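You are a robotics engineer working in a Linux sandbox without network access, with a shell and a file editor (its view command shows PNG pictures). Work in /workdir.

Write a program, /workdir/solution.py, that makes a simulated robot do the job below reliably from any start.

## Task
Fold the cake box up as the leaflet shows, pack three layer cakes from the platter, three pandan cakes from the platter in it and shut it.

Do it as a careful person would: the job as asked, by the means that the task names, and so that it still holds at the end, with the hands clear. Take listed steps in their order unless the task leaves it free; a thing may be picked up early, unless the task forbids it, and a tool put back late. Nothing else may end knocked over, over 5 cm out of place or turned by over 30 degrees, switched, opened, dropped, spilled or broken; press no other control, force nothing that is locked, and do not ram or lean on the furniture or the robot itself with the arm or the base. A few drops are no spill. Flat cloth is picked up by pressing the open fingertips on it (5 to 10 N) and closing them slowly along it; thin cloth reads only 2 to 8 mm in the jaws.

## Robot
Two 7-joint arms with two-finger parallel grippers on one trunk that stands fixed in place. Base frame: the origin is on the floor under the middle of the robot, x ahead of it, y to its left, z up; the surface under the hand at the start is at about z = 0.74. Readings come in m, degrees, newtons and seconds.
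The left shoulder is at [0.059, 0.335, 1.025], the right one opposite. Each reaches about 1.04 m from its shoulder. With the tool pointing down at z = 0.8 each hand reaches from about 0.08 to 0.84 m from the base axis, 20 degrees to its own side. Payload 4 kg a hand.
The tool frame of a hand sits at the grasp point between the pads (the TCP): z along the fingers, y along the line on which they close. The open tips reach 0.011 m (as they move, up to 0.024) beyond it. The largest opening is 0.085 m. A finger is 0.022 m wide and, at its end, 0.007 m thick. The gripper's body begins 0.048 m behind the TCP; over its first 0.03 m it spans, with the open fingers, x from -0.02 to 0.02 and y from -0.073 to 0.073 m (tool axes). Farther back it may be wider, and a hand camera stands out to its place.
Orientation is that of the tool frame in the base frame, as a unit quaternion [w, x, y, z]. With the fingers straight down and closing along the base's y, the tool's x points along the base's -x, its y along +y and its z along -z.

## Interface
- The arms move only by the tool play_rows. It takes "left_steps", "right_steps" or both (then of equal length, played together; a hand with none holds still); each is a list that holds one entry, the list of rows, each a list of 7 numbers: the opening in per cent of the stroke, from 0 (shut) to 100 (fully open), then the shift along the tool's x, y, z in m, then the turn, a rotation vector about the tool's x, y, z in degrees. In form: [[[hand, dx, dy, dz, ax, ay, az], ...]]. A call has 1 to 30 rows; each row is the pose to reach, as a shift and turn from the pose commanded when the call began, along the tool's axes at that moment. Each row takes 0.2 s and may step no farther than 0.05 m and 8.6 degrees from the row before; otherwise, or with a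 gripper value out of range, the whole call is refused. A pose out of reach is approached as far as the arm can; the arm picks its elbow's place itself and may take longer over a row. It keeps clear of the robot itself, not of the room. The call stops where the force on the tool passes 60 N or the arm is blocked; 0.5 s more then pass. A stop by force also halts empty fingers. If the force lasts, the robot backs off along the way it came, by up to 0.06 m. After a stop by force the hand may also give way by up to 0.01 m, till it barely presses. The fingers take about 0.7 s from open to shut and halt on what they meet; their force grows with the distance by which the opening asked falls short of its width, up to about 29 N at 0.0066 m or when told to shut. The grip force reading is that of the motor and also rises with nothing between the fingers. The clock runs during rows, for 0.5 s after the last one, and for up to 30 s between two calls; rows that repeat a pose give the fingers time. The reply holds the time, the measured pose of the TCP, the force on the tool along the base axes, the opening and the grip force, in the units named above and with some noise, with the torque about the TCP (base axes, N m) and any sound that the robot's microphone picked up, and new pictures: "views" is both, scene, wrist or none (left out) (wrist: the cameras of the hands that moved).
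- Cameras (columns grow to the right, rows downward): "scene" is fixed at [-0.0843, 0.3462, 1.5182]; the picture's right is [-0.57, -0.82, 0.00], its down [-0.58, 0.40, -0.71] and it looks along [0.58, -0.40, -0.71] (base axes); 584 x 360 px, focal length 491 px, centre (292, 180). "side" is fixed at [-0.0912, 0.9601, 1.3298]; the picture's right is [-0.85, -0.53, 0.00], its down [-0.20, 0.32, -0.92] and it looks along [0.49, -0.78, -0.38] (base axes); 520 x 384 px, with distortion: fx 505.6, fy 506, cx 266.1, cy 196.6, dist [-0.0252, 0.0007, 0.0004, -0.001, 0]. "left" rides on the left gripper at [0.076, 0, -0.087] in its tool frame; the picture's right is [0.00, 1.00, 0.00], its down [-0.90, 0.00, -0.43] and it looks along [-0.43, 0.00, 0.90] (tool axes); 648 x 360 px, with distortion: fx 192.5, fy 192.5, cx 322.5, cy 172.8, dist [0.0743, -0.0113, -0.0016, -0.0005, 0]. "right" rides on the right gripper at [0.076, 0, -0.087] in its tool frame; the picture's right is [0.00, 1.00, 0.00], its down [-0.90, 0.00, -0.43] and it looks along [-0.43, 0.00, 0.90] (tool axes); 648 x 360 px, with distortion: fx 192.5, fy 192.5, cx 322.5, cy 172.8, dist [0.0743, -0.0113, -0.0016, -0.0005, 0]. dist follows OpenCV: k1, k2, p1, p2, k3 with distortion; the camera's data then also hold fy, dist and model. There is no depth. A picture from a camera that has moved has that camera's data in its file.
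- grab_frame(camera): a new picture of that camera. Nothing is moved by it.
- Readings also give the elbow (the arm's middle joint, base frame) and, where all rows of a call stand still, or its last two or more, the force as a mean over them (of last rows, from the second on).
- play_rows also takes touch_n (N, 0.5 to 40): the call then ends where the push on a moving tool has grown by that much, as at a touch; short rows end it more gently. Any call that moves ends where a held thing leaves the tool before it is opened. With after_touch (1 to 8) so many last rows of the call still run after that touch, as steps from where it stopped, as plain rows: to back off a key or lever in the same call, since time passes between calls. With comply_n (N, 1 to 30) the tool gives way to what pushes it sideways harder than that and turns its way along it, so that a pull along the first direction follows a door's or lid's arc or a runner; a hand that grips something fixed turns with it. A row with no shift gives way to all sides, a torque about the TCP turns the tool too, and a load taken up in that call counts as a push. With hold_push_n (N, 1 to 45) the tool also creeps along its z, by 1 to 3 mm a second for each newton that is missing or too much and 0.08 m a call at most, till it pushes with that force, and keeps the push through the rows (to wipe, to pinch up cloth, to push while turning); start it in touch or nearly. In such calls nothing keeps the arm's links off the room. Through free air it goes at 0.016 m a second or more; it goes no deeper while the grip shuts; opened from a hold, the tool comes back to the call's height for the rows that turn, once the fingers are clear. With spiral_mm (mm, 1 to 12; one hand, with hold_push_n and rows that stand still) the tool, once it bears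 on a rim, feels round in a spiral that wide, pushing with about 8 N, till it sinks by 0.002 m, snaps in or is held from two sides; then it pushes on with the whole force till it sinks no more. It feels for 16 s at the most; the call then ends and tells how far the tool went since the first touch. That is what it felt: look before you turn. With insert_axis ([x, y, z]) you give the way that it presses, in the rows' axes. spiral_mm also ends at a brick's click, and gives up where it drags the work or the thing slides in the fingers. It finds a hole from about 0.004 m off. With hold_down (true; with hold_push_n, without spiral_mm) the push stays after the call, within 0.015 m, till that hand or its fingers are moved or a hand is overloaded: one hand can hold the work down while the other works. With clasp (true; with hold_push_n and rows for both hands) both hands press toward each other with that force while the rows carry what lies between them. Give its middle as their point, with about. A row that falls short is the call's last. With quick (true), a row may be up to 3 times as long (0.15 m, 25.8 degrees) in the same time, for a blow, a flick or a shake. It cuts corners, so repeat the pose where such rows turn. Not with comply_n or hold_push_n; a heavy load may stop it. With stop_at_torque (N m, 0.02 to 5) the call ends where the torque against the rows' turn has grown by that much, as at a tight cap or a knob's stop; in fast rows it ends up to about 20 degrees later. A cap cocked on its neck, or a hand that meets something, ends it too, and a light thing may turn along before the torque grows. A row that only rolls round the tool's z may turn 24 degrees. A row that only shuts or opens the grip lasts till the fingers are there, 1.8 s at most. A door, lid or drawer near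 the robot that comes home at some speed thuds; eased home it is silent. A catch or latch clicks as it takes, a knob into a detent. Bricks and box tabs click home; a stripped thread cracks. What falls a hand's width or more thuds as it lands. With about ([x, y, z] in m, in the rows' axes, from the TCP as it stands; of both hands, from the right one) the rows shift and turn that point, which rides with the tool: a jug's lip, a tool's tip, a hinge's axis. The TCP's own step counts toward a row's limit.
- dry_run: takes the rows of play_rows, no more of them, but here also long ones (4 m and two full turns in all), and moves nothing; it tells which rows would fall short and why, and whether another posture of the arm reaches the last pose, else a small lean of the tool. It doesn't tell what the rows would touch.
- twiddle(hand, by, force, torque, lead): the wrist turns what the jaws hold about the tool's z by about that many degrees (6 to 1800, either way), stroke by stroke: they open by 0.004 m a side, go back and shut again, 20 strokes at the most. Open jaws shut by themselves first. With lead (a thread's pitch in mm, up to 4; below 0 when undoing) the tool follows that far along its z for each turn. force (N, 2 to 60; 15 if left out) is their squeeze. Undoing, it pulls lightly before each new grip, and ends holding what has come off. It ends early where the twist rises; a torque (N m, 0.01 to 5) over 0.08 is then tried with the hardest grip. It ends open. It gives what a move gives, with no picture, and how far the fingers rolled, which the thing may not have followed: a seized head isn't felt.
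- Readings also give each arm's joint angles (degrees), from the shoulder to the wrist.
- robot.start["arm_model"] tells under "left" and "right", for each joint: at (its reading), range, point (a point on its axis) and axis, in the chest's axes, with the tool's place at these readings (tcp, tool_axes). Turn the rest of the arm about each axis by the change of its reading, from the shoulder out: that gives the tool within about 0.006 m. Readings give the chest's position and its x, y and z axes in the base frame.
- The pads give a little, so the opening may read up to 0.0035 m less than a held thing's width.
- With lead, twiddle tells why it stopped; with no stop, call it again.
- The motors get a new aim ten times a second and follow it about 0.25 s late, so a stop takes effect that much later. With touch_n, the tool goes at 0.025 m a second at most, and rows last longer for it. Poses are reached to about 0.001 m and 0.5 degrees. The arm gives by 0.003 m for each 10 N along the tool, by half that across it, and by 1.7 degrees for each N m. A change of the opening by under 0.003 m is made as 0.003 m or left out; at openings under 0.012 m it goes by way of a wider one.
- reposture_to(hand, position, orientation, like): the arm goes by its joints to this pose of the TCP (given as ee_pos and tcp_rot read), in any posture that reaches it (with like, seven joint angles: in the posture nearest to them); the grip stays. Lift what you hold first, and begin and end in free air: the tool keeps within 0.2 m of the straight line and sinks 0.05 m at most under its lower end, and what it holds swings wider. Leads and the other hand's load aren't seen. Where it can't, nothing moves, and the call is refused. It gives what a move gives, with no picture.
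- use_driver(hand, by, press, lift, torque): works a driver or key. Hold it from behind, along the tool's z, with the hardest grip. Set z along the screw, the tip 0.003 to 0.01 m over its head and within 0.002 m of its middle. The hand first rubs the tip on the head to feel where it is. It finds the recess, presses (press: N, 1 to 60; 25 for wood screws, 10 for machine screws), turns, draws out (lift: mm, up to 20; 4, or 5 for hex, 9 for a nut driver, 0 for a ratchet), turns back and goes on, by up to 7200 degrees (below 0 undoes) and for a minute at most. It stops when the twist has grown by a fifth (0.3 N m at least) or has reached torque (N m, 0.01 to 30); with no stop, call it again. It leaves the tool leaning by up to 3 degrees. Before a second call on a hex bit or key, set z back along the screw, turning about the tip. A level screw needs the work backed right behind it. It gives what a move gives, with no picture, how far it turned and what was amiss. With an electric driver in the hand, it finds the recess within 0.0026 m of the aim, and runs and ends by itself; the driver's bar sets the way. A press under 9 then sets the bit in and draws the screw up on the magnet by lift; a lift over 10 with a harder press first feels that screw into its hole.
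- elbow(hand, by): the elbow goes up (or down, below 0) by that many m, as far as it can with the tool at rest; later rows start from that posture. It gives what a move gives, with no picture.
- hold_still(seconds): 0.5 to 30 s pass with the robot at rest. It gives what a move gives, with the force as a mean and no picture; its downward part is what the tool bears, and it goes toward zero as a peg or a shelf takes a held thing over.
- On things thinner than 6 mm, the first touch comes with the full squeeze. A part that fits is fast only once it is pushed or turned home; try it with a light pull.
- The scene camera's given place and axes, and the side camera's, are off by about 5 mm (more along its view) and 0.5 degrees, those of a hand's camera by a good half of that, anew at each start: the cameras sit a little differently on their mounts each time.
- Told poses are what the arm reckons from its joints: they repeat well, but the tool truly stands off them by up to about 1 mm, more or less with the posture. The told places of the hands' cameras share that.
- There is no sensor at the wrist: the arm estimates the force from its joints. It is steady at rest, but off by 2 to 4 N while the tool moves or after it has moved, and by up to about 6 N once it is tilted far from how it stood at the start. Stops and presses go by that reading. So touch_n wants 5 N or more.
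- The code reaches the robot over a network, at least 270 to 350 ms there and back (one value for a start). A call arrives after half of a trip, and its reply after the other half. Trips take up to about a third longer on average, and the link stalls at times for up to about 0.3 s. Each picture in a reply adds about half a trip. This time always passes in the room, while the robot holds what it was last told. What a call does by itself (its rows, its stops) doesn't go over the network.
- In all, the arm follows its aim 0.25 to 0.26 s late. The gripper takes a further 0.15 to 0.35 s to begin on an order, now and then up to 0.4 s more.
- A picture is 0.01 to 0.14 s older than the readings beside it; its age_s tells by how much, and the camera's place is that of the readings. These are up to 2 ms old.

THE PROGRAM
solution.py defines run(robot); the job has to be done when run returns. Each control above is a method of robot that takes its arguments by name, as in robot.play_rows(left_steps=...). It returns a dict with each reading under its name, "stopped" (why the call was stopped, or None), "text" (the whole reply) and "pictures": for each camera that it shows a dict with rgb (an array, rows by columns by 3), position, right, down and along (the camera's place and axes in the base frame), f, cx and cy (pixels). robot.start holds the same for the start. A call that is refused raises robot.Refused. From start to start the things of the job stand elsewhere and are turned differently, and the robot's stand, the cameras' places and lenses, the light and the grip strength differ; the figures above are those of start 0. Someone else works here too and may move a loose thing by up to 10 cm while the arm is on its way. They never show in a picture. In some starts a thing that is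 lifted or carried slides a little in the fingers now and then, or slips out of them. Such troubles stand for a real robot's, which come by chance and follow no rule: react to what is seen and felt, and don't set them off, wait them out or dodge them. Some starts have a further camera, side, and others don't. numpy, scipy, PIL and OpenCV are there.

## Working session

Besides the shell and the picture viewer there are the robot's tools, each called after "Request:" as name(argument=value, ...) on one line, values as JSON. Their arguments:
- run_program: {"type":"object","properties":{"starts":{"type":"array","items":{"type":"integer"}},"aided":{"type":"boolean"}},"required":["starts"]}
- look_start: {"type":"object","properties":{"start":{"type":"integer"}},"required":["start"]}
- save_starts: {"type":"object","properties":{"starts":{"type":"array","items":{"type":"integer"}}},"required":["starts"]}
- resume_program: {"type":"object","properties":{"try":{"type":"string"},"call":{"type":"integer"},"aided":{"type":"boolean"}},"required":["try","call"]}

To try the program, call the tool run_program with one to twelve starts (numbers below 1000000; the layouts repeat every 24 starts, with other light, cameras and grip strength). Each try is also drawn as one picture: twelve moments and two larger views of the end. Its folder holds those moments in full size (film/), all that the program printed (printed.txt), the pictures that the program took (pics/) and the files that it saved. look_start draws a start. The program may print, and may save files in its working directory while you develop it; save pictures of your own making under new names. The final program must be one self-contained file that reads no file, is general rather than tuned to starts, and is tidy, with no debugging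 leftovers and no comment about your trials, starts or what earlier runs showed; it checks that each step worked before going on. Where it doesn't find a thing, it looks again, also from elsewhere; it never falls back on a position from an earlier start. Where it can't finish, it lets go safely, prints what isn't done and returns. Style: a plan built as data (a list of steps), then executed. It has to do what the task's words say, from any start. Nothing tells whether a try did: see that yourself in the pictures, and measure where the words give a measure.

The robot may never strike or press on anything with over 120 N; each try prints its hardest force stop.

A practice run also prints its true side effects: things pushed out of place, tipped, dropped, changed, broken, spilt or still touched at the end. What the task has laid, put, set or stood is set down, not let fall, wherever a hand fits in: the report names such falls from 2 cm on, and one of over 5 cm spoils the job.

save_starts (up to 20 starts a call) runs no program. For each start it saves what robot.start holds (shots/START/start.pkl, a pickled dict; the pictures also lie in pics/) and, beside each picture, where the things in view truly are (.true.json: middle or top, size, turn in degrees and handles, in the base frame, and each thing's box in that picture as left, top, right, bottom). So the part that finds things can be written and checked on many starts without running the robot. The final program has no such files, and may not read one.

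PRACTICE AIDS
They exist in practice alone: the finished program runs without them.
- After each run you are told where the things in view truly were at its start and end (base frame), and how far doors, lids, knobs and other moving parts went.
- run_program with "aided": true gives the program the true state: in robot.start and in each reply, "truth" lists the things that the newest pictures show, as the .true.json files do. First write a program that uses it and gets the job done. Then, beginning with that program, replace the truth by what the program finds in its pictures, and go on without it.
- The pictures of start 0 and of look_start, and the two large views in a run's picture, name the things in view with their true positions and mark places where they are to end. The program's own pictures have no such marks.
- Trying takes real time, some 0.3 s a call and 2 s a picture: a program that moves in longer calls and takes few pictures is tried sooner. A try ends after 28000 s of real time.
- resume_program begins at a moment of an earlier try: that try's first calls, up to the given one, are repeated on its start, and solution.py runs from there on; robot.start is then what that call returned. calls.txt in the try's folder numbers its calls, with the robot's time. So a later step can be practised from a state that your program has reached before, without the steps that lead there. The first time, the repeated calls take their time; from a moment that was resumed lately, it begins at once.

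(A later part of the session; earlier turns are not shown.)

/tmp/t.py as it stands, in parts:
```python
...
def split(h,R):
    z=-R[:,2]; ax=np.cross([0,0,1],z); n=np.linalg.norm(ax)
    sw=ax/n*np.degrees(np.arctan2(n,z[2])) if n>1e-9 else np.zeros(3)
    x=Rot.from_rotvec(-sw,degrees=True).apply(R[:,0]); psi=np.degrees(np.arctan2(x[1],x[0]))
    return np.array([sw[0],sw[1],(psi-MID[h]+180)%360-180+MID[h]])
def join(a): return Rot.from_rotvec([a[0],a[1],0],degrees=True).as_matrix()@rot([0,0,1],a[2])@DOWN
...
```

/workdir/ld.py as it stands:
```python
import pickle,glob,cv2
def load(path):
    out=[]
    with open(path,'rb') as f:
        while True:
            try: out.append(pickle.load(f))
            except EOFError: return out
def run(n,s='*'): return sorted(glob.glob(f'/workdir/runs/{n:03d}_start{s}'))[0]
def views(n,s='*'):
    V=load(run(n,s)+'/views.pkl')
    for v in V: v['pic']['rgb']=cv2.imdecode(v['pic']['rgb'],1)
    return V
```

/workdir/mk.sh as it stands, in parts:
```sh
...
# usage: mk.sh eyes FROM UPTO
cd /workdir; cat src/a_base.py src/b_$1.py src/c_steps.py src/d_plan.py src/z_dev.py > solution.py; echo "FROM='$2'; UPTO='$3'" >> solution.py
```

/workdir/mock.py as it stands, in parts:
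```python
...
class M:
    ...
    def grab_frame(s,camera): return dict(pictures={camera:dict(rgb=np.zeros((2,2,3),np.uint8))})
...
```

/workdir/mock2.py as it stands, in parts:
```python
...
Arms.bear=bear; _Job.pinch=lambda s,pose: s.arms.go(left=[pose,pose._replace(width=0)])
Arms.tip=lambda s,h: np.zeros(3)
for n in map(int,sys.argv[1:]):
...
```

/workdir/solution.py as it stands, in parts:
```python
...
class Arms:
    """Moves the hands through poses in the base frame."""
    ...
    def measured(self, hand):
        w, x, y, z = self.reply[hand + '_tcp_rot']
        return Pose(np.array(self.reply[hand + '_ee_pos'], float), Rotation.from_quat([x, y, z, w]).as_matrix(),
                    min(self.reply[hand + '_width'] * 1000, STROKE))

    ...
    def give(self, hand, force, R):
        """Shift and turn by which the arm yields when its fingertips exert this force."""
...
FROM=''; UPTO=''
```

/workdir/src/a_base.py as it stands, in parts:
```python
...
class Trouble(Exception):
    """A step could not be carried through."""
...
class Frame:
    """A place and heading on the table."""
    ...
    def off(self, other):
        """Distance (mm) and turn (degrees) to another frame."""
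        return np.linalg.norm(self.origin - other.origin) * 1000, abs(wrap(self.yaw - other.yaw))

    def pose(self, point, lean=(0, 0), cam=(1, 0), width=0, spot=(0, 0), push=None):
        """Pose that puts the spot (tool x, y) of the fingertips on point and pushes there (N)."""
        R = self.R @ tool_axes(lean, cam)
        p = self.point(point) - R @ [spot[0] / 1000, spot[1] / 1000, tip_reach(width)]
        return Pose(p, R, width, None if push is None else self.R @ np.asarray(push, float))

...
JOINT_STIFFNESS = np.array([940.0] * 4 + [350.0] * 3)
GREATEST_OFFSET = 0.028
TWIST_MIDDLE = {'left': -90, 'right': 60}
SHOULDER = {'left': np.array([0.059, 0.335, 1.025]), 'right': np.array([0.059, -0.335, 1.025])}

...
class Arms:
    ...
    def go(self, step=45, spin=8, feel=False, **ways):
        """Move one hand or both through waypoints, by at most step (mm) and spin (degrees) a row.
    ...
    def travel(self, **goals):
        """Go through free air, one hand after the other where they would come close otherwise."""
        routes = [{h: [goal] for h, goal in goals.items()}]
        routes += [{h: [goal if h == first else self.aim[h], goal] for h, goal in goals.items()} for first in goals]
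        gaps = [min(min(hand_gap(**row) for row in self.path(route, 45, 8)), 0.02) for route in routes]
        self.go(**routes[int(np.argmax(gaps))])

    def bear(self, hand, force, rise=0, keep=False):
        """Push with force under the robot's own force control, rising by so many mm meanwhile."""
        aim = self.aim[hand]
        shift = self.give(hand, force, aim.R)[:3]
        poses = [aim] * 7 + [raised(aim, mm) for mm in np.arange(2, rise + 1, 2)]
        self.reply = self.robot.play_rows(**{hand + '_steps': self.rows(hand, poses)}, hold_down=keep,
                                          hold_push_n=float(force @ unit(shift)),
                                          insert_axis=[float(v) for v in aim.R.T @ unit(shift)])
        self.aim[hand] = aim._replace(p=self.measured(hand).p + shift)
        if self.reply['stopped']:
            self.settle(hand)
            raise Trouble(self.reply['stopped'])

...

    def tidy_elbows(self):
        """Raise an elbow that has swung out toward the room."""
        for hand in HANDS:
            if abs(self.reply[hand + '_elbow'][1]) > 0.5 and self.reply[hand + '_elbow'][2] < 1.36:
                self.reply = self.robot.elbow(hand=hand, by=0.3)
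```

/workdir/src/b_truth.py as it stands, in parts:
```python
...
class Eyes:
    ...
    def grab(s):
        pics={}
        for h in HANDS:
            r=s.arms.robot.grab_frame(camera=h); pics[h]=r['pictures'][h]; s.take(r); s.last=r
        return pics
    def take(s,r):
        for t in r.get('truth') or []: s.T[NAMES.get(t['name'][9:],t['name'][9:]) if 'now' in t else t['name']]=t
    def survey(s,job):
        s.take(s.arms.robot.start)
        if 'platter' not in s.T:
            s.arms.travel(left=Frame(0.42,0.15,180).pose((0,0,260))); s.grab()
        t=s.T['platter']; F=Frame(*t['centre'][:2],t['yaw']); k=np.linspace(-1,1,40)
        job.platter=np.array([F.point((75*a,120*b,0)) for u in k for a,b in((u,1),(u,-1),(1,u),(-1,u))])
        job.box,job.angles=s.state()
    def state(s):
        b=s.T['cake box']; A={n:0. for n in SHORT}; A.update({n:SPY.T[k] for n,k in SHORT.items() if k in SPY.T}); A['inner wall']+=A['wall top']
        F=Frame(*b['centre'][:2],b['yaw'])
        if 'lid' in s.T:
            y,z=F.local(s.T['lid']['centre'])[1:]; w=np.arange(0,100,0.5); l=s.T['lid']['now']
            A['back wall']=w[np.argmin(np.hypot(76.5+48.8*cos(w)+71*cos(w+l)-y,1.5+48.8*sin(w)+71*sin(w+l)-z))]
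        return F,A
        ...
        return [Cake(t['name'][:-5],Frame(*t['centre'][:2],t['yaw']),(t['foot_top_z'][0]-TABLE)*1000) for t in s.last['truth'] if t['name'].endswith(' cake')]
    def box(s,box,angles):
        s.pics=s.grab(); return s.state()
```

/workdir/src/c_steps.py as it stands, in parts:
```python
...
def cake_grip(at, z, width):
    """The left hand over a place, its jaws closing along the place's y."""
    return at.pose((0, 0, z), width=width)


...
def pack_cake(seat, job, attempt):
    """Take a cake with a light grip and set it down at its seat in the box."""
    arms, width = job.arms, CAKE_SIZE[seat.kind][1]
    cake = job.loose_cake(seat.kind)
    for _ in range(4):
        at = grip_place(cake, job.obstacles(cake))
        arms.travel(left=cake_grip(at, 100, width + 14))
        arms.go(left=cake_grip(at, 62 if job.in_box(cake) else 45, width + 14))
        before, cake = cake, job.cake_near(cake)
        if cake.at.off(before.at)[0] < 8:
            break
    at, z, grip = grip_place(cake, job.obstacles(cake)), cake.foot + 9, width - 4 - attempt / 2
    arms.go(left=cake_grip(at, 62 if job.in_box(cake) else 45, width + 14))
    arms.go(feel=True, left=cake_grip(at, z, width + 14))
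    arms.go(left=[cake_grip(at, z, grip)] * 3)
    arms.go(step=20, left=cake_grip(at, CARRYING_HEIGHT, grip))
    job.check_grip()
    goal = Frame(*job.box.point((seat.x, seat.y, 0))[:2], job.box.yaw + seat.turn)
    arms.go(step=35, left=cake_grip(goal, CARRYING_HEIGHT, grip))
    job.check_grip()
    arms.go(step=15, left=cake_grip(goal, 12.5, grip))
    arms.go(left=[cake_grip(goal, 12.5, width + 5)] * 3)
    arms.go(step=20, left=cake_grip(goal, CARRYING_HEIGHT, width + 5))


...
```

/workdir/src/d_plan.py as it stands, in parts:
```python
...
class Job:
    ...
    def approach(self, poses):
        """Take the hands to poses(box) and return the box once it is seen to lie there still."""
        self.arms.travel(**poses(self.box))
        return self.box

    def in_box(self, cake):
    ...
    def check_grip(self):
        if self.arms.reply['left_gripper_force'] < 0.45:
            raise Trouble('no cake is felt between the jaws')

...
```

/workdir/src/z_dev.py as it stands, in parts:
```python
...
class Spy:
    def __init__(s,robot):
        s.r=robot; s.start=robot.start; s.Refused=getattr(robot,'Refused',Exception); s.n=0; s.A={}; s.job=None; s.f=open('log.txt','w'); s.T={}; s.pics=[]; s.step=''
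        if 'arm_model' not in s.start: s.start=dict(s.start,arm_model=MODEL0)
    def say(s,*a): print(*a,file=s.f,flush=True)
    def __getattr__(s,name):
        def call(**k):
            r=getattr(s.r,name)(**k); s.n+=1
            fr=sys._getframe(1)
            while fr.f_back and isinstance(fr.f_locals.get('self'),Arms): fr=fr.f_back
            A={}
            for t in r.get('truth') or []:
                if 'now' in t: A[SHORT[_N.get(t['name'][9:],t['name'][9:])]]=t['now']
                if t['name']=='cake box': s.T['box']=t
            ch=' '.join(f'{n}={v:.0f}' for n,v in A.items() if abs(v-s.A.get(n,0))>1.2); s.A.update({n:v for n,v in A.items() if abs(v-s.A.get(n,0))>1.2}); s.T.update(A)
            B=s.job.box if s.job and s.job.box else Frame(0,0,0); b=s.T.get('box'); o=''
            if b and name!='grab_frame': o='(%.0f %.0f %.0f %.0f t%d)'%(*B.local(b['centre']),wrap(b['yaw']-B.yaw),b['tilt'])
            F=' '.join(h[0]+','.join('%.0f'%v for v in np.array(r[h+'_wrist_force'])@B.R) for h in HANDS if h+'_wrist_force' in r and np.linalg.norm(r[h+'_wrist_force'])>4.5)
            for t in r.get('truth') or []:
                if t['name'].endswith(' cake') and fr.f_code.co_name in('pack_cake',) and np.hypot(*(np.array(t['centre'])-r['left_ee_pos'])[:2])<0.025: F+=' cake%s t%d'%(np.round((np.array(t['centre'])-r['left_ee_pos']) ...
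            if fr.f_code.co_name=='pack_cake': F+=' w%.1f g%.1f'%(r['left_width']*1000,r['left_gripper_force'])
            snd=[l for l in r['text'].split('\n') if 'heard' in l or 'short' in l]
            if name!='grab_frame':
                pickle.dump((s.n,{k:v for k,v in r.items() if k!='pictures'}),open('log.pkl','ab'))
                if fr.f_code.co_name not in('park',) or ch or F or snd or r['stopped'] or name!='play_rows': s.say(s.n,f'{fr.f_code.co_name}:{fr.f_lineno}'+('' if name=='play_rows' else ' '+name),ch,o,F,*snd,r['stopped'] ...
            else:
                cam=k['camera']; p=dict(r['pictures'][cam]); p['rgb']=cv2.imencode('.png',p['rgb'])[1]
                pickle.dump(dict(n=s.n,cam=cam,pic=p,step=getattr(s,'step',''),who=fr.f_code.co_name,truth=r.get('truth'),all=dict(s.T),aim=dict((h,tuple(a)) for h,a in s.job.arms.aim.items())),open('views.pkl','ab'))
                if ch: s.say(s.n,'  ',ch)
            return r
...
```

```bash
cd /workdir; python3 - <<'E'
from ld import *
import numpy as np,pickle
exec(open('solution.py').read())
for n in range(24):
    st=pickle.load(open(f'shots/{n}/start.pkl','rb')); print(n,st['left_ee_pos'],np.round(st['left_joint angles']).astype(int),st['right_ee_pos'],np.round(st['right_joint angles']).astype(int),'side' in st['pictures'])
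class R: pass
for s in (0,21):
    r=R(); r.start=pickle.load(open(f'shots/{s}/start.pkl','rb')); A=Arms(r); txt={int(l.split()[0]):l for l in open(run(55,s)+'/log.txt') if l[0].isdigit()}
    L=dict(load(run(55,s)+'/log.pkl'))
    for n,r in L.items():
        if 'raise_edge:379' in txt.get(n,''):
            A.reply=L[n-1]; h='left' if L[n-1]['left_wrist_force'][2]>12 else 'right'; g=A.give(h,np.array([0,0,-42.]),A.measured(h).R)
            print(s,n,h,np.round(g[:3]*1000),round(np.linalg.norm(g[:3])*1000),np.round(np.degrees(g[3:]),1),r[h+'_wrist_force'],r['clock']-L[n-1]['clock'],r['stopped'])
E
```

```text
0 [0.4849, 0.2438, 1.0473] [ -6  20 -24  84   8  78 161] [0.4379, -0.1402, 1.0779] [ -1  20 -40  82  12  83 142] True
1 [0.5183, 0.1626, 1.0316] [ -4  31 -41  75  20  81 144] [0.5374, -0.323, 0.9999] [-34  39 -65  82  35  81 150] True
2 [0.4754, 0.2635, 1.0209] [139 -48  84  93  48  93 125] [0.4457, -0.1134, 1.056] [  7  22 -33  81  12  80 140] True
3 [0.572, 0.3884, 0.9955] [  26   40   64   77  -36   84 -145] [0.3754, -0.0204, 1.0122] [ 42  20  -2  88   1  72 135] True
4 [0.4902, 0.2346, 1.0525] [-14  23 -40  82  15  80 154] [0.5337, -0.1005, 0.9947] [  8  36 -33  72  19  78 140] True
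5 [0.4839, 0.4242, 1.0604] [  11   19   34   84  -10   80 -157] [0.457, -0.0524, 0.9919] [ 21  28 -21  82  10  72 136] True
6 [0.5183, 0.5152, 1.009] [   5   31   46   79  -22   79 -139] [0.3757, -0.0223, 1.0026] [ 40  20  -6  90   2  70 134] True
7 [0.4711, 0.2707, 1.0646] [-34  27 -66  84  24  84 148] [0.4391, -0.1372, 1.0724] [  0  20 -38  82  12  82 142] True
8 [0.4906, 0.3388, 1.044] [  42   26   67   88  -24   82 -154] [0.5211, -0.1537, 0.9995] [  0  32 -36  78  19  76 144] True
9 [0.5048, 0.201, 0.9949] [-12  30 -45  85  22  74 145] [0.4393, -0.1349, 1.0654] [ -1  21 -41  83  14  82 140] True
10 [0.4194, 0.1888, 1.0673] [-26  22 -67  89  20  82 138] [0.528, -0.1282, 0.9855] [  3  34 -36  77  20  75 141] True
11 [0.4998, 0.214, 1.0147] [-10  26 -37  85  16  75 151] [0.4749, -0.2642, 1.0066] [-28  26 -55  92  22  73 149] True
12 [0.4861, 0.2432, 1.0742] [ -5  19 -24  80   8  82 162] [0.5049, -0.2016, 1.0538] [-16  31 -55  77  25  85 143] True
13 [0.4895, 0.4164, 1.0429] [  32   28   68   86  -26   83 -143] [0.4519, -0.0835, 1.049] [ 17  23 -23  79   9  80 140] True
14 [0.5039, 0.203, 1.0506] [-12  28 -46  78  20  82 147] [0.4777, -0.2594, 1.0493] [-35  35 -77  85  34  87 138] True
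15 [0.4798, 0.2561, 1.0062] [-18  23 -41  91  16  72 155] [0.5339, -0.1, 0.9799] [ 10  36 -28  74  17  75 142] True
16 [0.5504, 0.5138, 1.0086] [   4   35   44   73  -24   81 -141] [0.4565, -0.0528, 1.0038] [ 22  27 -20  80   9  74 137] True
17 [0.5307, 0.1162, 0.9933] [  7  34 -30  74  17  76 143] [0.4707, -0.2719, 1.0154] [-39  39 -82  92  39  84 134] True
18 [0.4241, 0.1796, 1.0771] [ -5  14 -36  87   9  81 149] [0.4981, -0.2173, 1.0382] [-22  33 -63  82  29  83 140] True
19 [0.4654, 0.2806, 1.02] [135 -48  82  95  48  93 125] [0.5354, -0.09, 0.9861] [ 11  36 -29  71  17  77 141] True
20 [0.4948, 0.4437, 1.0386] [  27   30   68   85  -28   84 -138] [0.377, -0.0027, 1.053] [ 46  20   0  80   0  79 134] True
21 [0.5359, 0.089, 0.9795] [ 11  36 -29  72  17  76 141] [0.549, -0.303, 0.9932] [-30  40 -61  80  34  80 149] True
22 [0.4513, 0.303, 1.0324] [  56   24   75   96  -23   78 -158] [0.4575, -0.0533, 0.9827] [ 21  29 -21  83  11  71 136] True
23 [0.4264, 0.1721, 1.0779] [ -1  15 -32  86   8  82 149] [0.4961, -0.2226, 0.9918] [-19  30 -52  88  25  73 144] TrueTraceback (most recent call last):
  File "<stdin>", line 8, in <module>
TypeError: run() takes 1 positional argument but 2 were given
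```

```bash
cd /workdir; python3 - <<'E'
import numpy as np,pickle
exec(open('solution.py').read())
from ld import *
class R: pass
for s in (0,21):
    r=R(); r.start=pickle.load(open(f'shots/{s}/start.pkl','rb')); A=Arms(r); txt={int(l.split()[0]):l for l in open(run(55,s)+'/log.txt') if l[0].isdigit()}
    L=dict(load(run(55,s)+'/log.pkl'))
    for n,r in L.items():
        if 'raise_edge:379' in txt.get(n,''):
            A.reply=L[n-1]; h='left' if L[n-1]['left_wrist_force'][2]>12 else 'right'; g=A.give(h,np.array([0,0,-42.]),A.measured(h).R)
            print(s,n,h,np.round(g[:3]*1000),round(np.linalg.norm(g[:3])*1000),np.round(np.degrees(g[3:]),1),r[h+'_wrist_force'],round(r['clock']-L[n-1]['clock'],1),r['stopped'])
E
```

```text
0 28 right [ -4.  -1. -19.] 20 [-0.9  0.7 -0.2] [-0.6, -2.4, 42.5] 2.3 None
0 55 left [-10.   7. -29.] 32 [ 1.8  1.8 -0.3] [1.3, 1.3, 41.8] 2.3 None
0 130 right [ -4.  -1. -19.] 19 [-0.9  0.7 -0.1] [-1.0, -2.3, 42.7] 2.2 None
0 160 right [ -4.  -0. -18.] 19 [-0.8  0.7 -0.2] [0.3, -0.9, 41.3] 2.2 None
0 201 left [-11.   8. -35.] 38 [ 2.2  1.9 -0.5] [2.5, 0.3, 41.4] 2.3 None
0 236 left [-10.   9. -32.] 35 [ 2.3  1.8 -0.4] [3.3, 0.4, 40.2] 2.2 None
0 262 left [-10.   8. -31.] 34 [ 2.1  1.8 -0.3] [2.2, 2.0, 41.1] 2.2 None
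21 28 right [ -3.   1. -17.] 18 [-0.5  0.5 -0.1] [-1.1, -1.7, 43.2] 2.2 None
21 55 left [-10.  12. -41.] 44 [ 3.   1.6 -0.5] [-1.2, 1.9, 3.6] 2.7 stopped in row 7 (left hand): the arm was blocked; the commanded pose is now the measured one
21 64 left [-10.  12. -41.] 44 [ 3.1  1.8 -0.5] [-0.9, 2.0, 3.3] 2.7 stopped in row 7 (left hand): the arm was blocked; the commanded pose is now the measured one
21 73 left [-10.  12. -41.] 44 [ 3.1  1.8 -0.5] [-1.4, 1.5, 0.6] 2.7 stopped in row 7 (left hand): the arm was blocked; the commanded pose is now the measured one
```

```bash
cd /workdir; for s in 0 21 8; do stat -c '%n %y' runs/055_start$s/{solution.py,log.txt,film.png} | cut -c1-62; ls runs/055_start$s/pics | wc -l; ls -l --time-style=full-iso runs/055_start$s/pics | sort -k7 | sed -n '2p;$p' | cut -c25-100; done; du -sh runs; df -h . | tail -1; free -g | head -2
```

```text
runs/055_start0/solution.py 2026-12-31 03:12:02.353925874 +000
runs/055_start0/log.txt 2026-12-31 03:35:10.288586553 +0000
runs/055_start0/film.png 1970-01-01 00:00:00.000000000 +0000
144
    272 1970-01-01 00:00:00.000000000 +0000 000_left.json
 256160 1970-01-01 00:00:00.000000000 +0000 453_right.png
runs/055_start21/solution.py 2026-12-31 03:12:02.324516646 +00
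runs/055_start21/log.txt 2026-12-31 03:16:15.034628953 +0000
runs/055_start21/film.png 1970-01-01 00:00:00.000000000 +0000
36
    276 1970-01-01 00:00:00.000000000 +0000 000_left.json
 345039 1970-01-01 00:00:00.000000000 +0000 089_right.png
runs/055_start8/solution.py 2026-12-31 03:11:58.239781589 +000
runs/055_start8/log.txt 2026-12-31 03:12:37.102833233 +0000
runs/055_start8/film.png 1970-01-01 00:00:00.000000000 +0000
20
    275 1970-01-01 00:00:00.000000000 +0000 000_left.json
 309635 1970-01-01 00:00:00.000000000 +0000 020_right.png
643M	runs
/dev/vda        252G  2.1G   80G   3% /
               total        used        free      shared  buff/cache   available
Mem:               3           0           3           0           0           3
```

```bash
cd /workdir; python3 - <<'E'
p='src/a_base.py'; s=open(p).read()
s=s.replace("GREATEST_OFFSET = 0.028\n","GREATEST_OFFSET, GREATEST_HOLD_OFFSET = 0.028, 0.036\n")
s=s.replace("SHOULDER = {","EASY_POSTURE = {'left': [0, 22, -28, 84, 10, 78, 150], 'right': [-8, 22, -35, 84, 12, 80, 148]}\nSHOULDER = {")
s=s.replace('''        shift = self.give(hand, force, aim.R)[:3]
''','''        shift = self.give(hand, force, aim.R)[:3]
        share = min(1, GREATEST_HOLD_OFFSET / np.linalg.norm(shift))
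        force, shift = force * share, shift * share
''')
s=s.replace('''    def tidy_elbows(self):''','''    def unwind(self, hand, pose):
        """Go to a pose in free air, in the posture from which the arm reaches all of the work."""
        x, y, z, w = Rotation.from_matrix(pose.R).as_quat()
        try:
            self.reply = self.robot.reposture_to(hand=hand, position=[float(v) for v in pose.p],
                                                 orientation=[float(v) for v in (w, x, y, z)], like=EASY_POSTURE[hand])
        except self.robot.Refused as refusal:
            raise Trouble(str(refusal))
        self.aim[hand] = self.measured(hand)

    def tidy_elbows(self):''')
open(p,'w').write(s)
p='src/b_truth.py'; s=open(p).read()
s=s.replace("""        if 'platter' not in s.T:
            s.arms.travel(left=Frame(0.42,0.15,180).pose((0,0,260))); s.grab()
""","""        L,R=Frame(0.45,0.17,180).pose((0,0,300)),Frame(0.45,-0.2,180).pose((0,0,300))
        s.arms.unwind('right',R); s.arms.unwind('left',L); s.arms.go(left=L,right=R); s.grab()
""")
s=s.replace("        job.box,job.angles=s.state()\n","""        job.box,job.angles=s.state()
        if not FROM: s.arms.travel(left=job.box.pose((0,-150,235),cam=(0,1)),right=job.box.pose((0,200,235),cam=(0,-1))); s.grab()
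""")
s=s.replace("    def box(s,box,angles):","    def glance(s,box,hands):\n        for h in hands: s.take(s.arms.robot.grab_frame(camera=h))\n        return s.state()[0]\n    def box(s,box,angles):")
open(p,'w').write(s)
p='src/d_plan.py'; s=open(p).read()
s=s.replace("""        self.arms.travel(**poses(self.box))
        return self.box
""","""        goals = poses(self.box)
        self.arms.travel(**goals)
        self.check_box(goals)
        return self.box

    def check_box(self, hands):
        if self.eyes.glance(self.box, hands).off(self.box)[0] > 6:
            raise Trouble('the box has been moved')
""")
open(p,'w').write(s)
p='src/c_steps.py'; s=open(p).read()
s=s.replace("""    job.check_grip()
    arms.go(step=15, left=cake_grip(goal, 12.5, grip))""","""    job.check_grip()
    job.check_box(['left'])
    arms.go(step=15, left=cake_grip(goal, 12.5, grip))""")
open(p,'w').write(s)
p='src/z_dev.py'; s=open(p).read()
s=s.replace("            ch=' '.join","""            for i,t in enumerate(t for t in r.get('truth') or [] if 'now' not in t and 'inside' not in t['name'] and t['name']!='cake box'):
                old=s.P.setdefault(t['name'],[]); c=np.array(t['centre'])
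                if old and len(old)>=(3 if t['name'].endswith(' cake') else 1) and min(np.linalg.norm(c-o) for o in old)>0.006:
                    if not(t['name'].endswith(' cake') and fr.f_code.co_name in('pack_cake','glance') and np.linalg.norm(c-r.get('left_ee_pos',c))<0.04): s.say(s.n,'MOVED',t['name'],c,'tilt',t['tilt'])
                if not old or min(np.linalg.norm(c-o) for o in old)>0.006: old.append(c)
            ch=' '.join""").replace("s.step=''","s.step=''; s.P={}")
open(p,'w').write(s)
E
cat > sm.py <<'E'
"""short summary of a batch: per start the steps that took more than one attempt and what was odd"""
import sys,glob,re
for R in sorted(glob.glob(f'/workdir/runs/{int(sys.argv[1]):03d}_*'),key=lambda p:int(p.split('start')[-1])):
    if sys.argv[2:] and R.split('start')[-1] not in sys.argv[2:]: continue
    print('==',R.split('/')[-1]); print(''.join('  > '+l[:150]+'\n' for l in open(R+'/printed.txt').read().split('\n')[-9:] if l),end='')
    try: T=open(R+'/log.txt').read()
    except FileNotFoundError: continue
    last=''
    for blk in ('start\n'+T).split('## '):
        L=blk.strip().split('\n'); tries=sum(1 for l in L if re.match(r'\d+ TRY',l)); last=L[-1] if '->' in L[-1] else last
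        odd=[l[:150] for l in L if ('stopped' in l and 'left the tool' not in l) or 'short' in l or 'thud' in l or ' elbow' in l or 'MOVED' in l or 'ERR' in l]
        if tries>1+('blank' in L[0]) or odd: print(f'  {L[0]} x{tries}'+''.join('\n     '+o for o in odd[:4]))
    print(last[:150])
E
./mk.sh truth "" ""; sed -i "s/^Arms.tip=/_Job.check_box=lambda s,h:0; Arms.tip=/" mock2.py; python3 mock2.py 0 | cut -c1-300
```

```text
0 flat y -0.160 tray y -0.004 calls 246 time 564 leaf 0.638 raise_edge:405 wall -0.566 <lambda>:43
     raise_edge:405 gap 6; fold_edge:432 gap -1; fold_edge:433 gap 0
```

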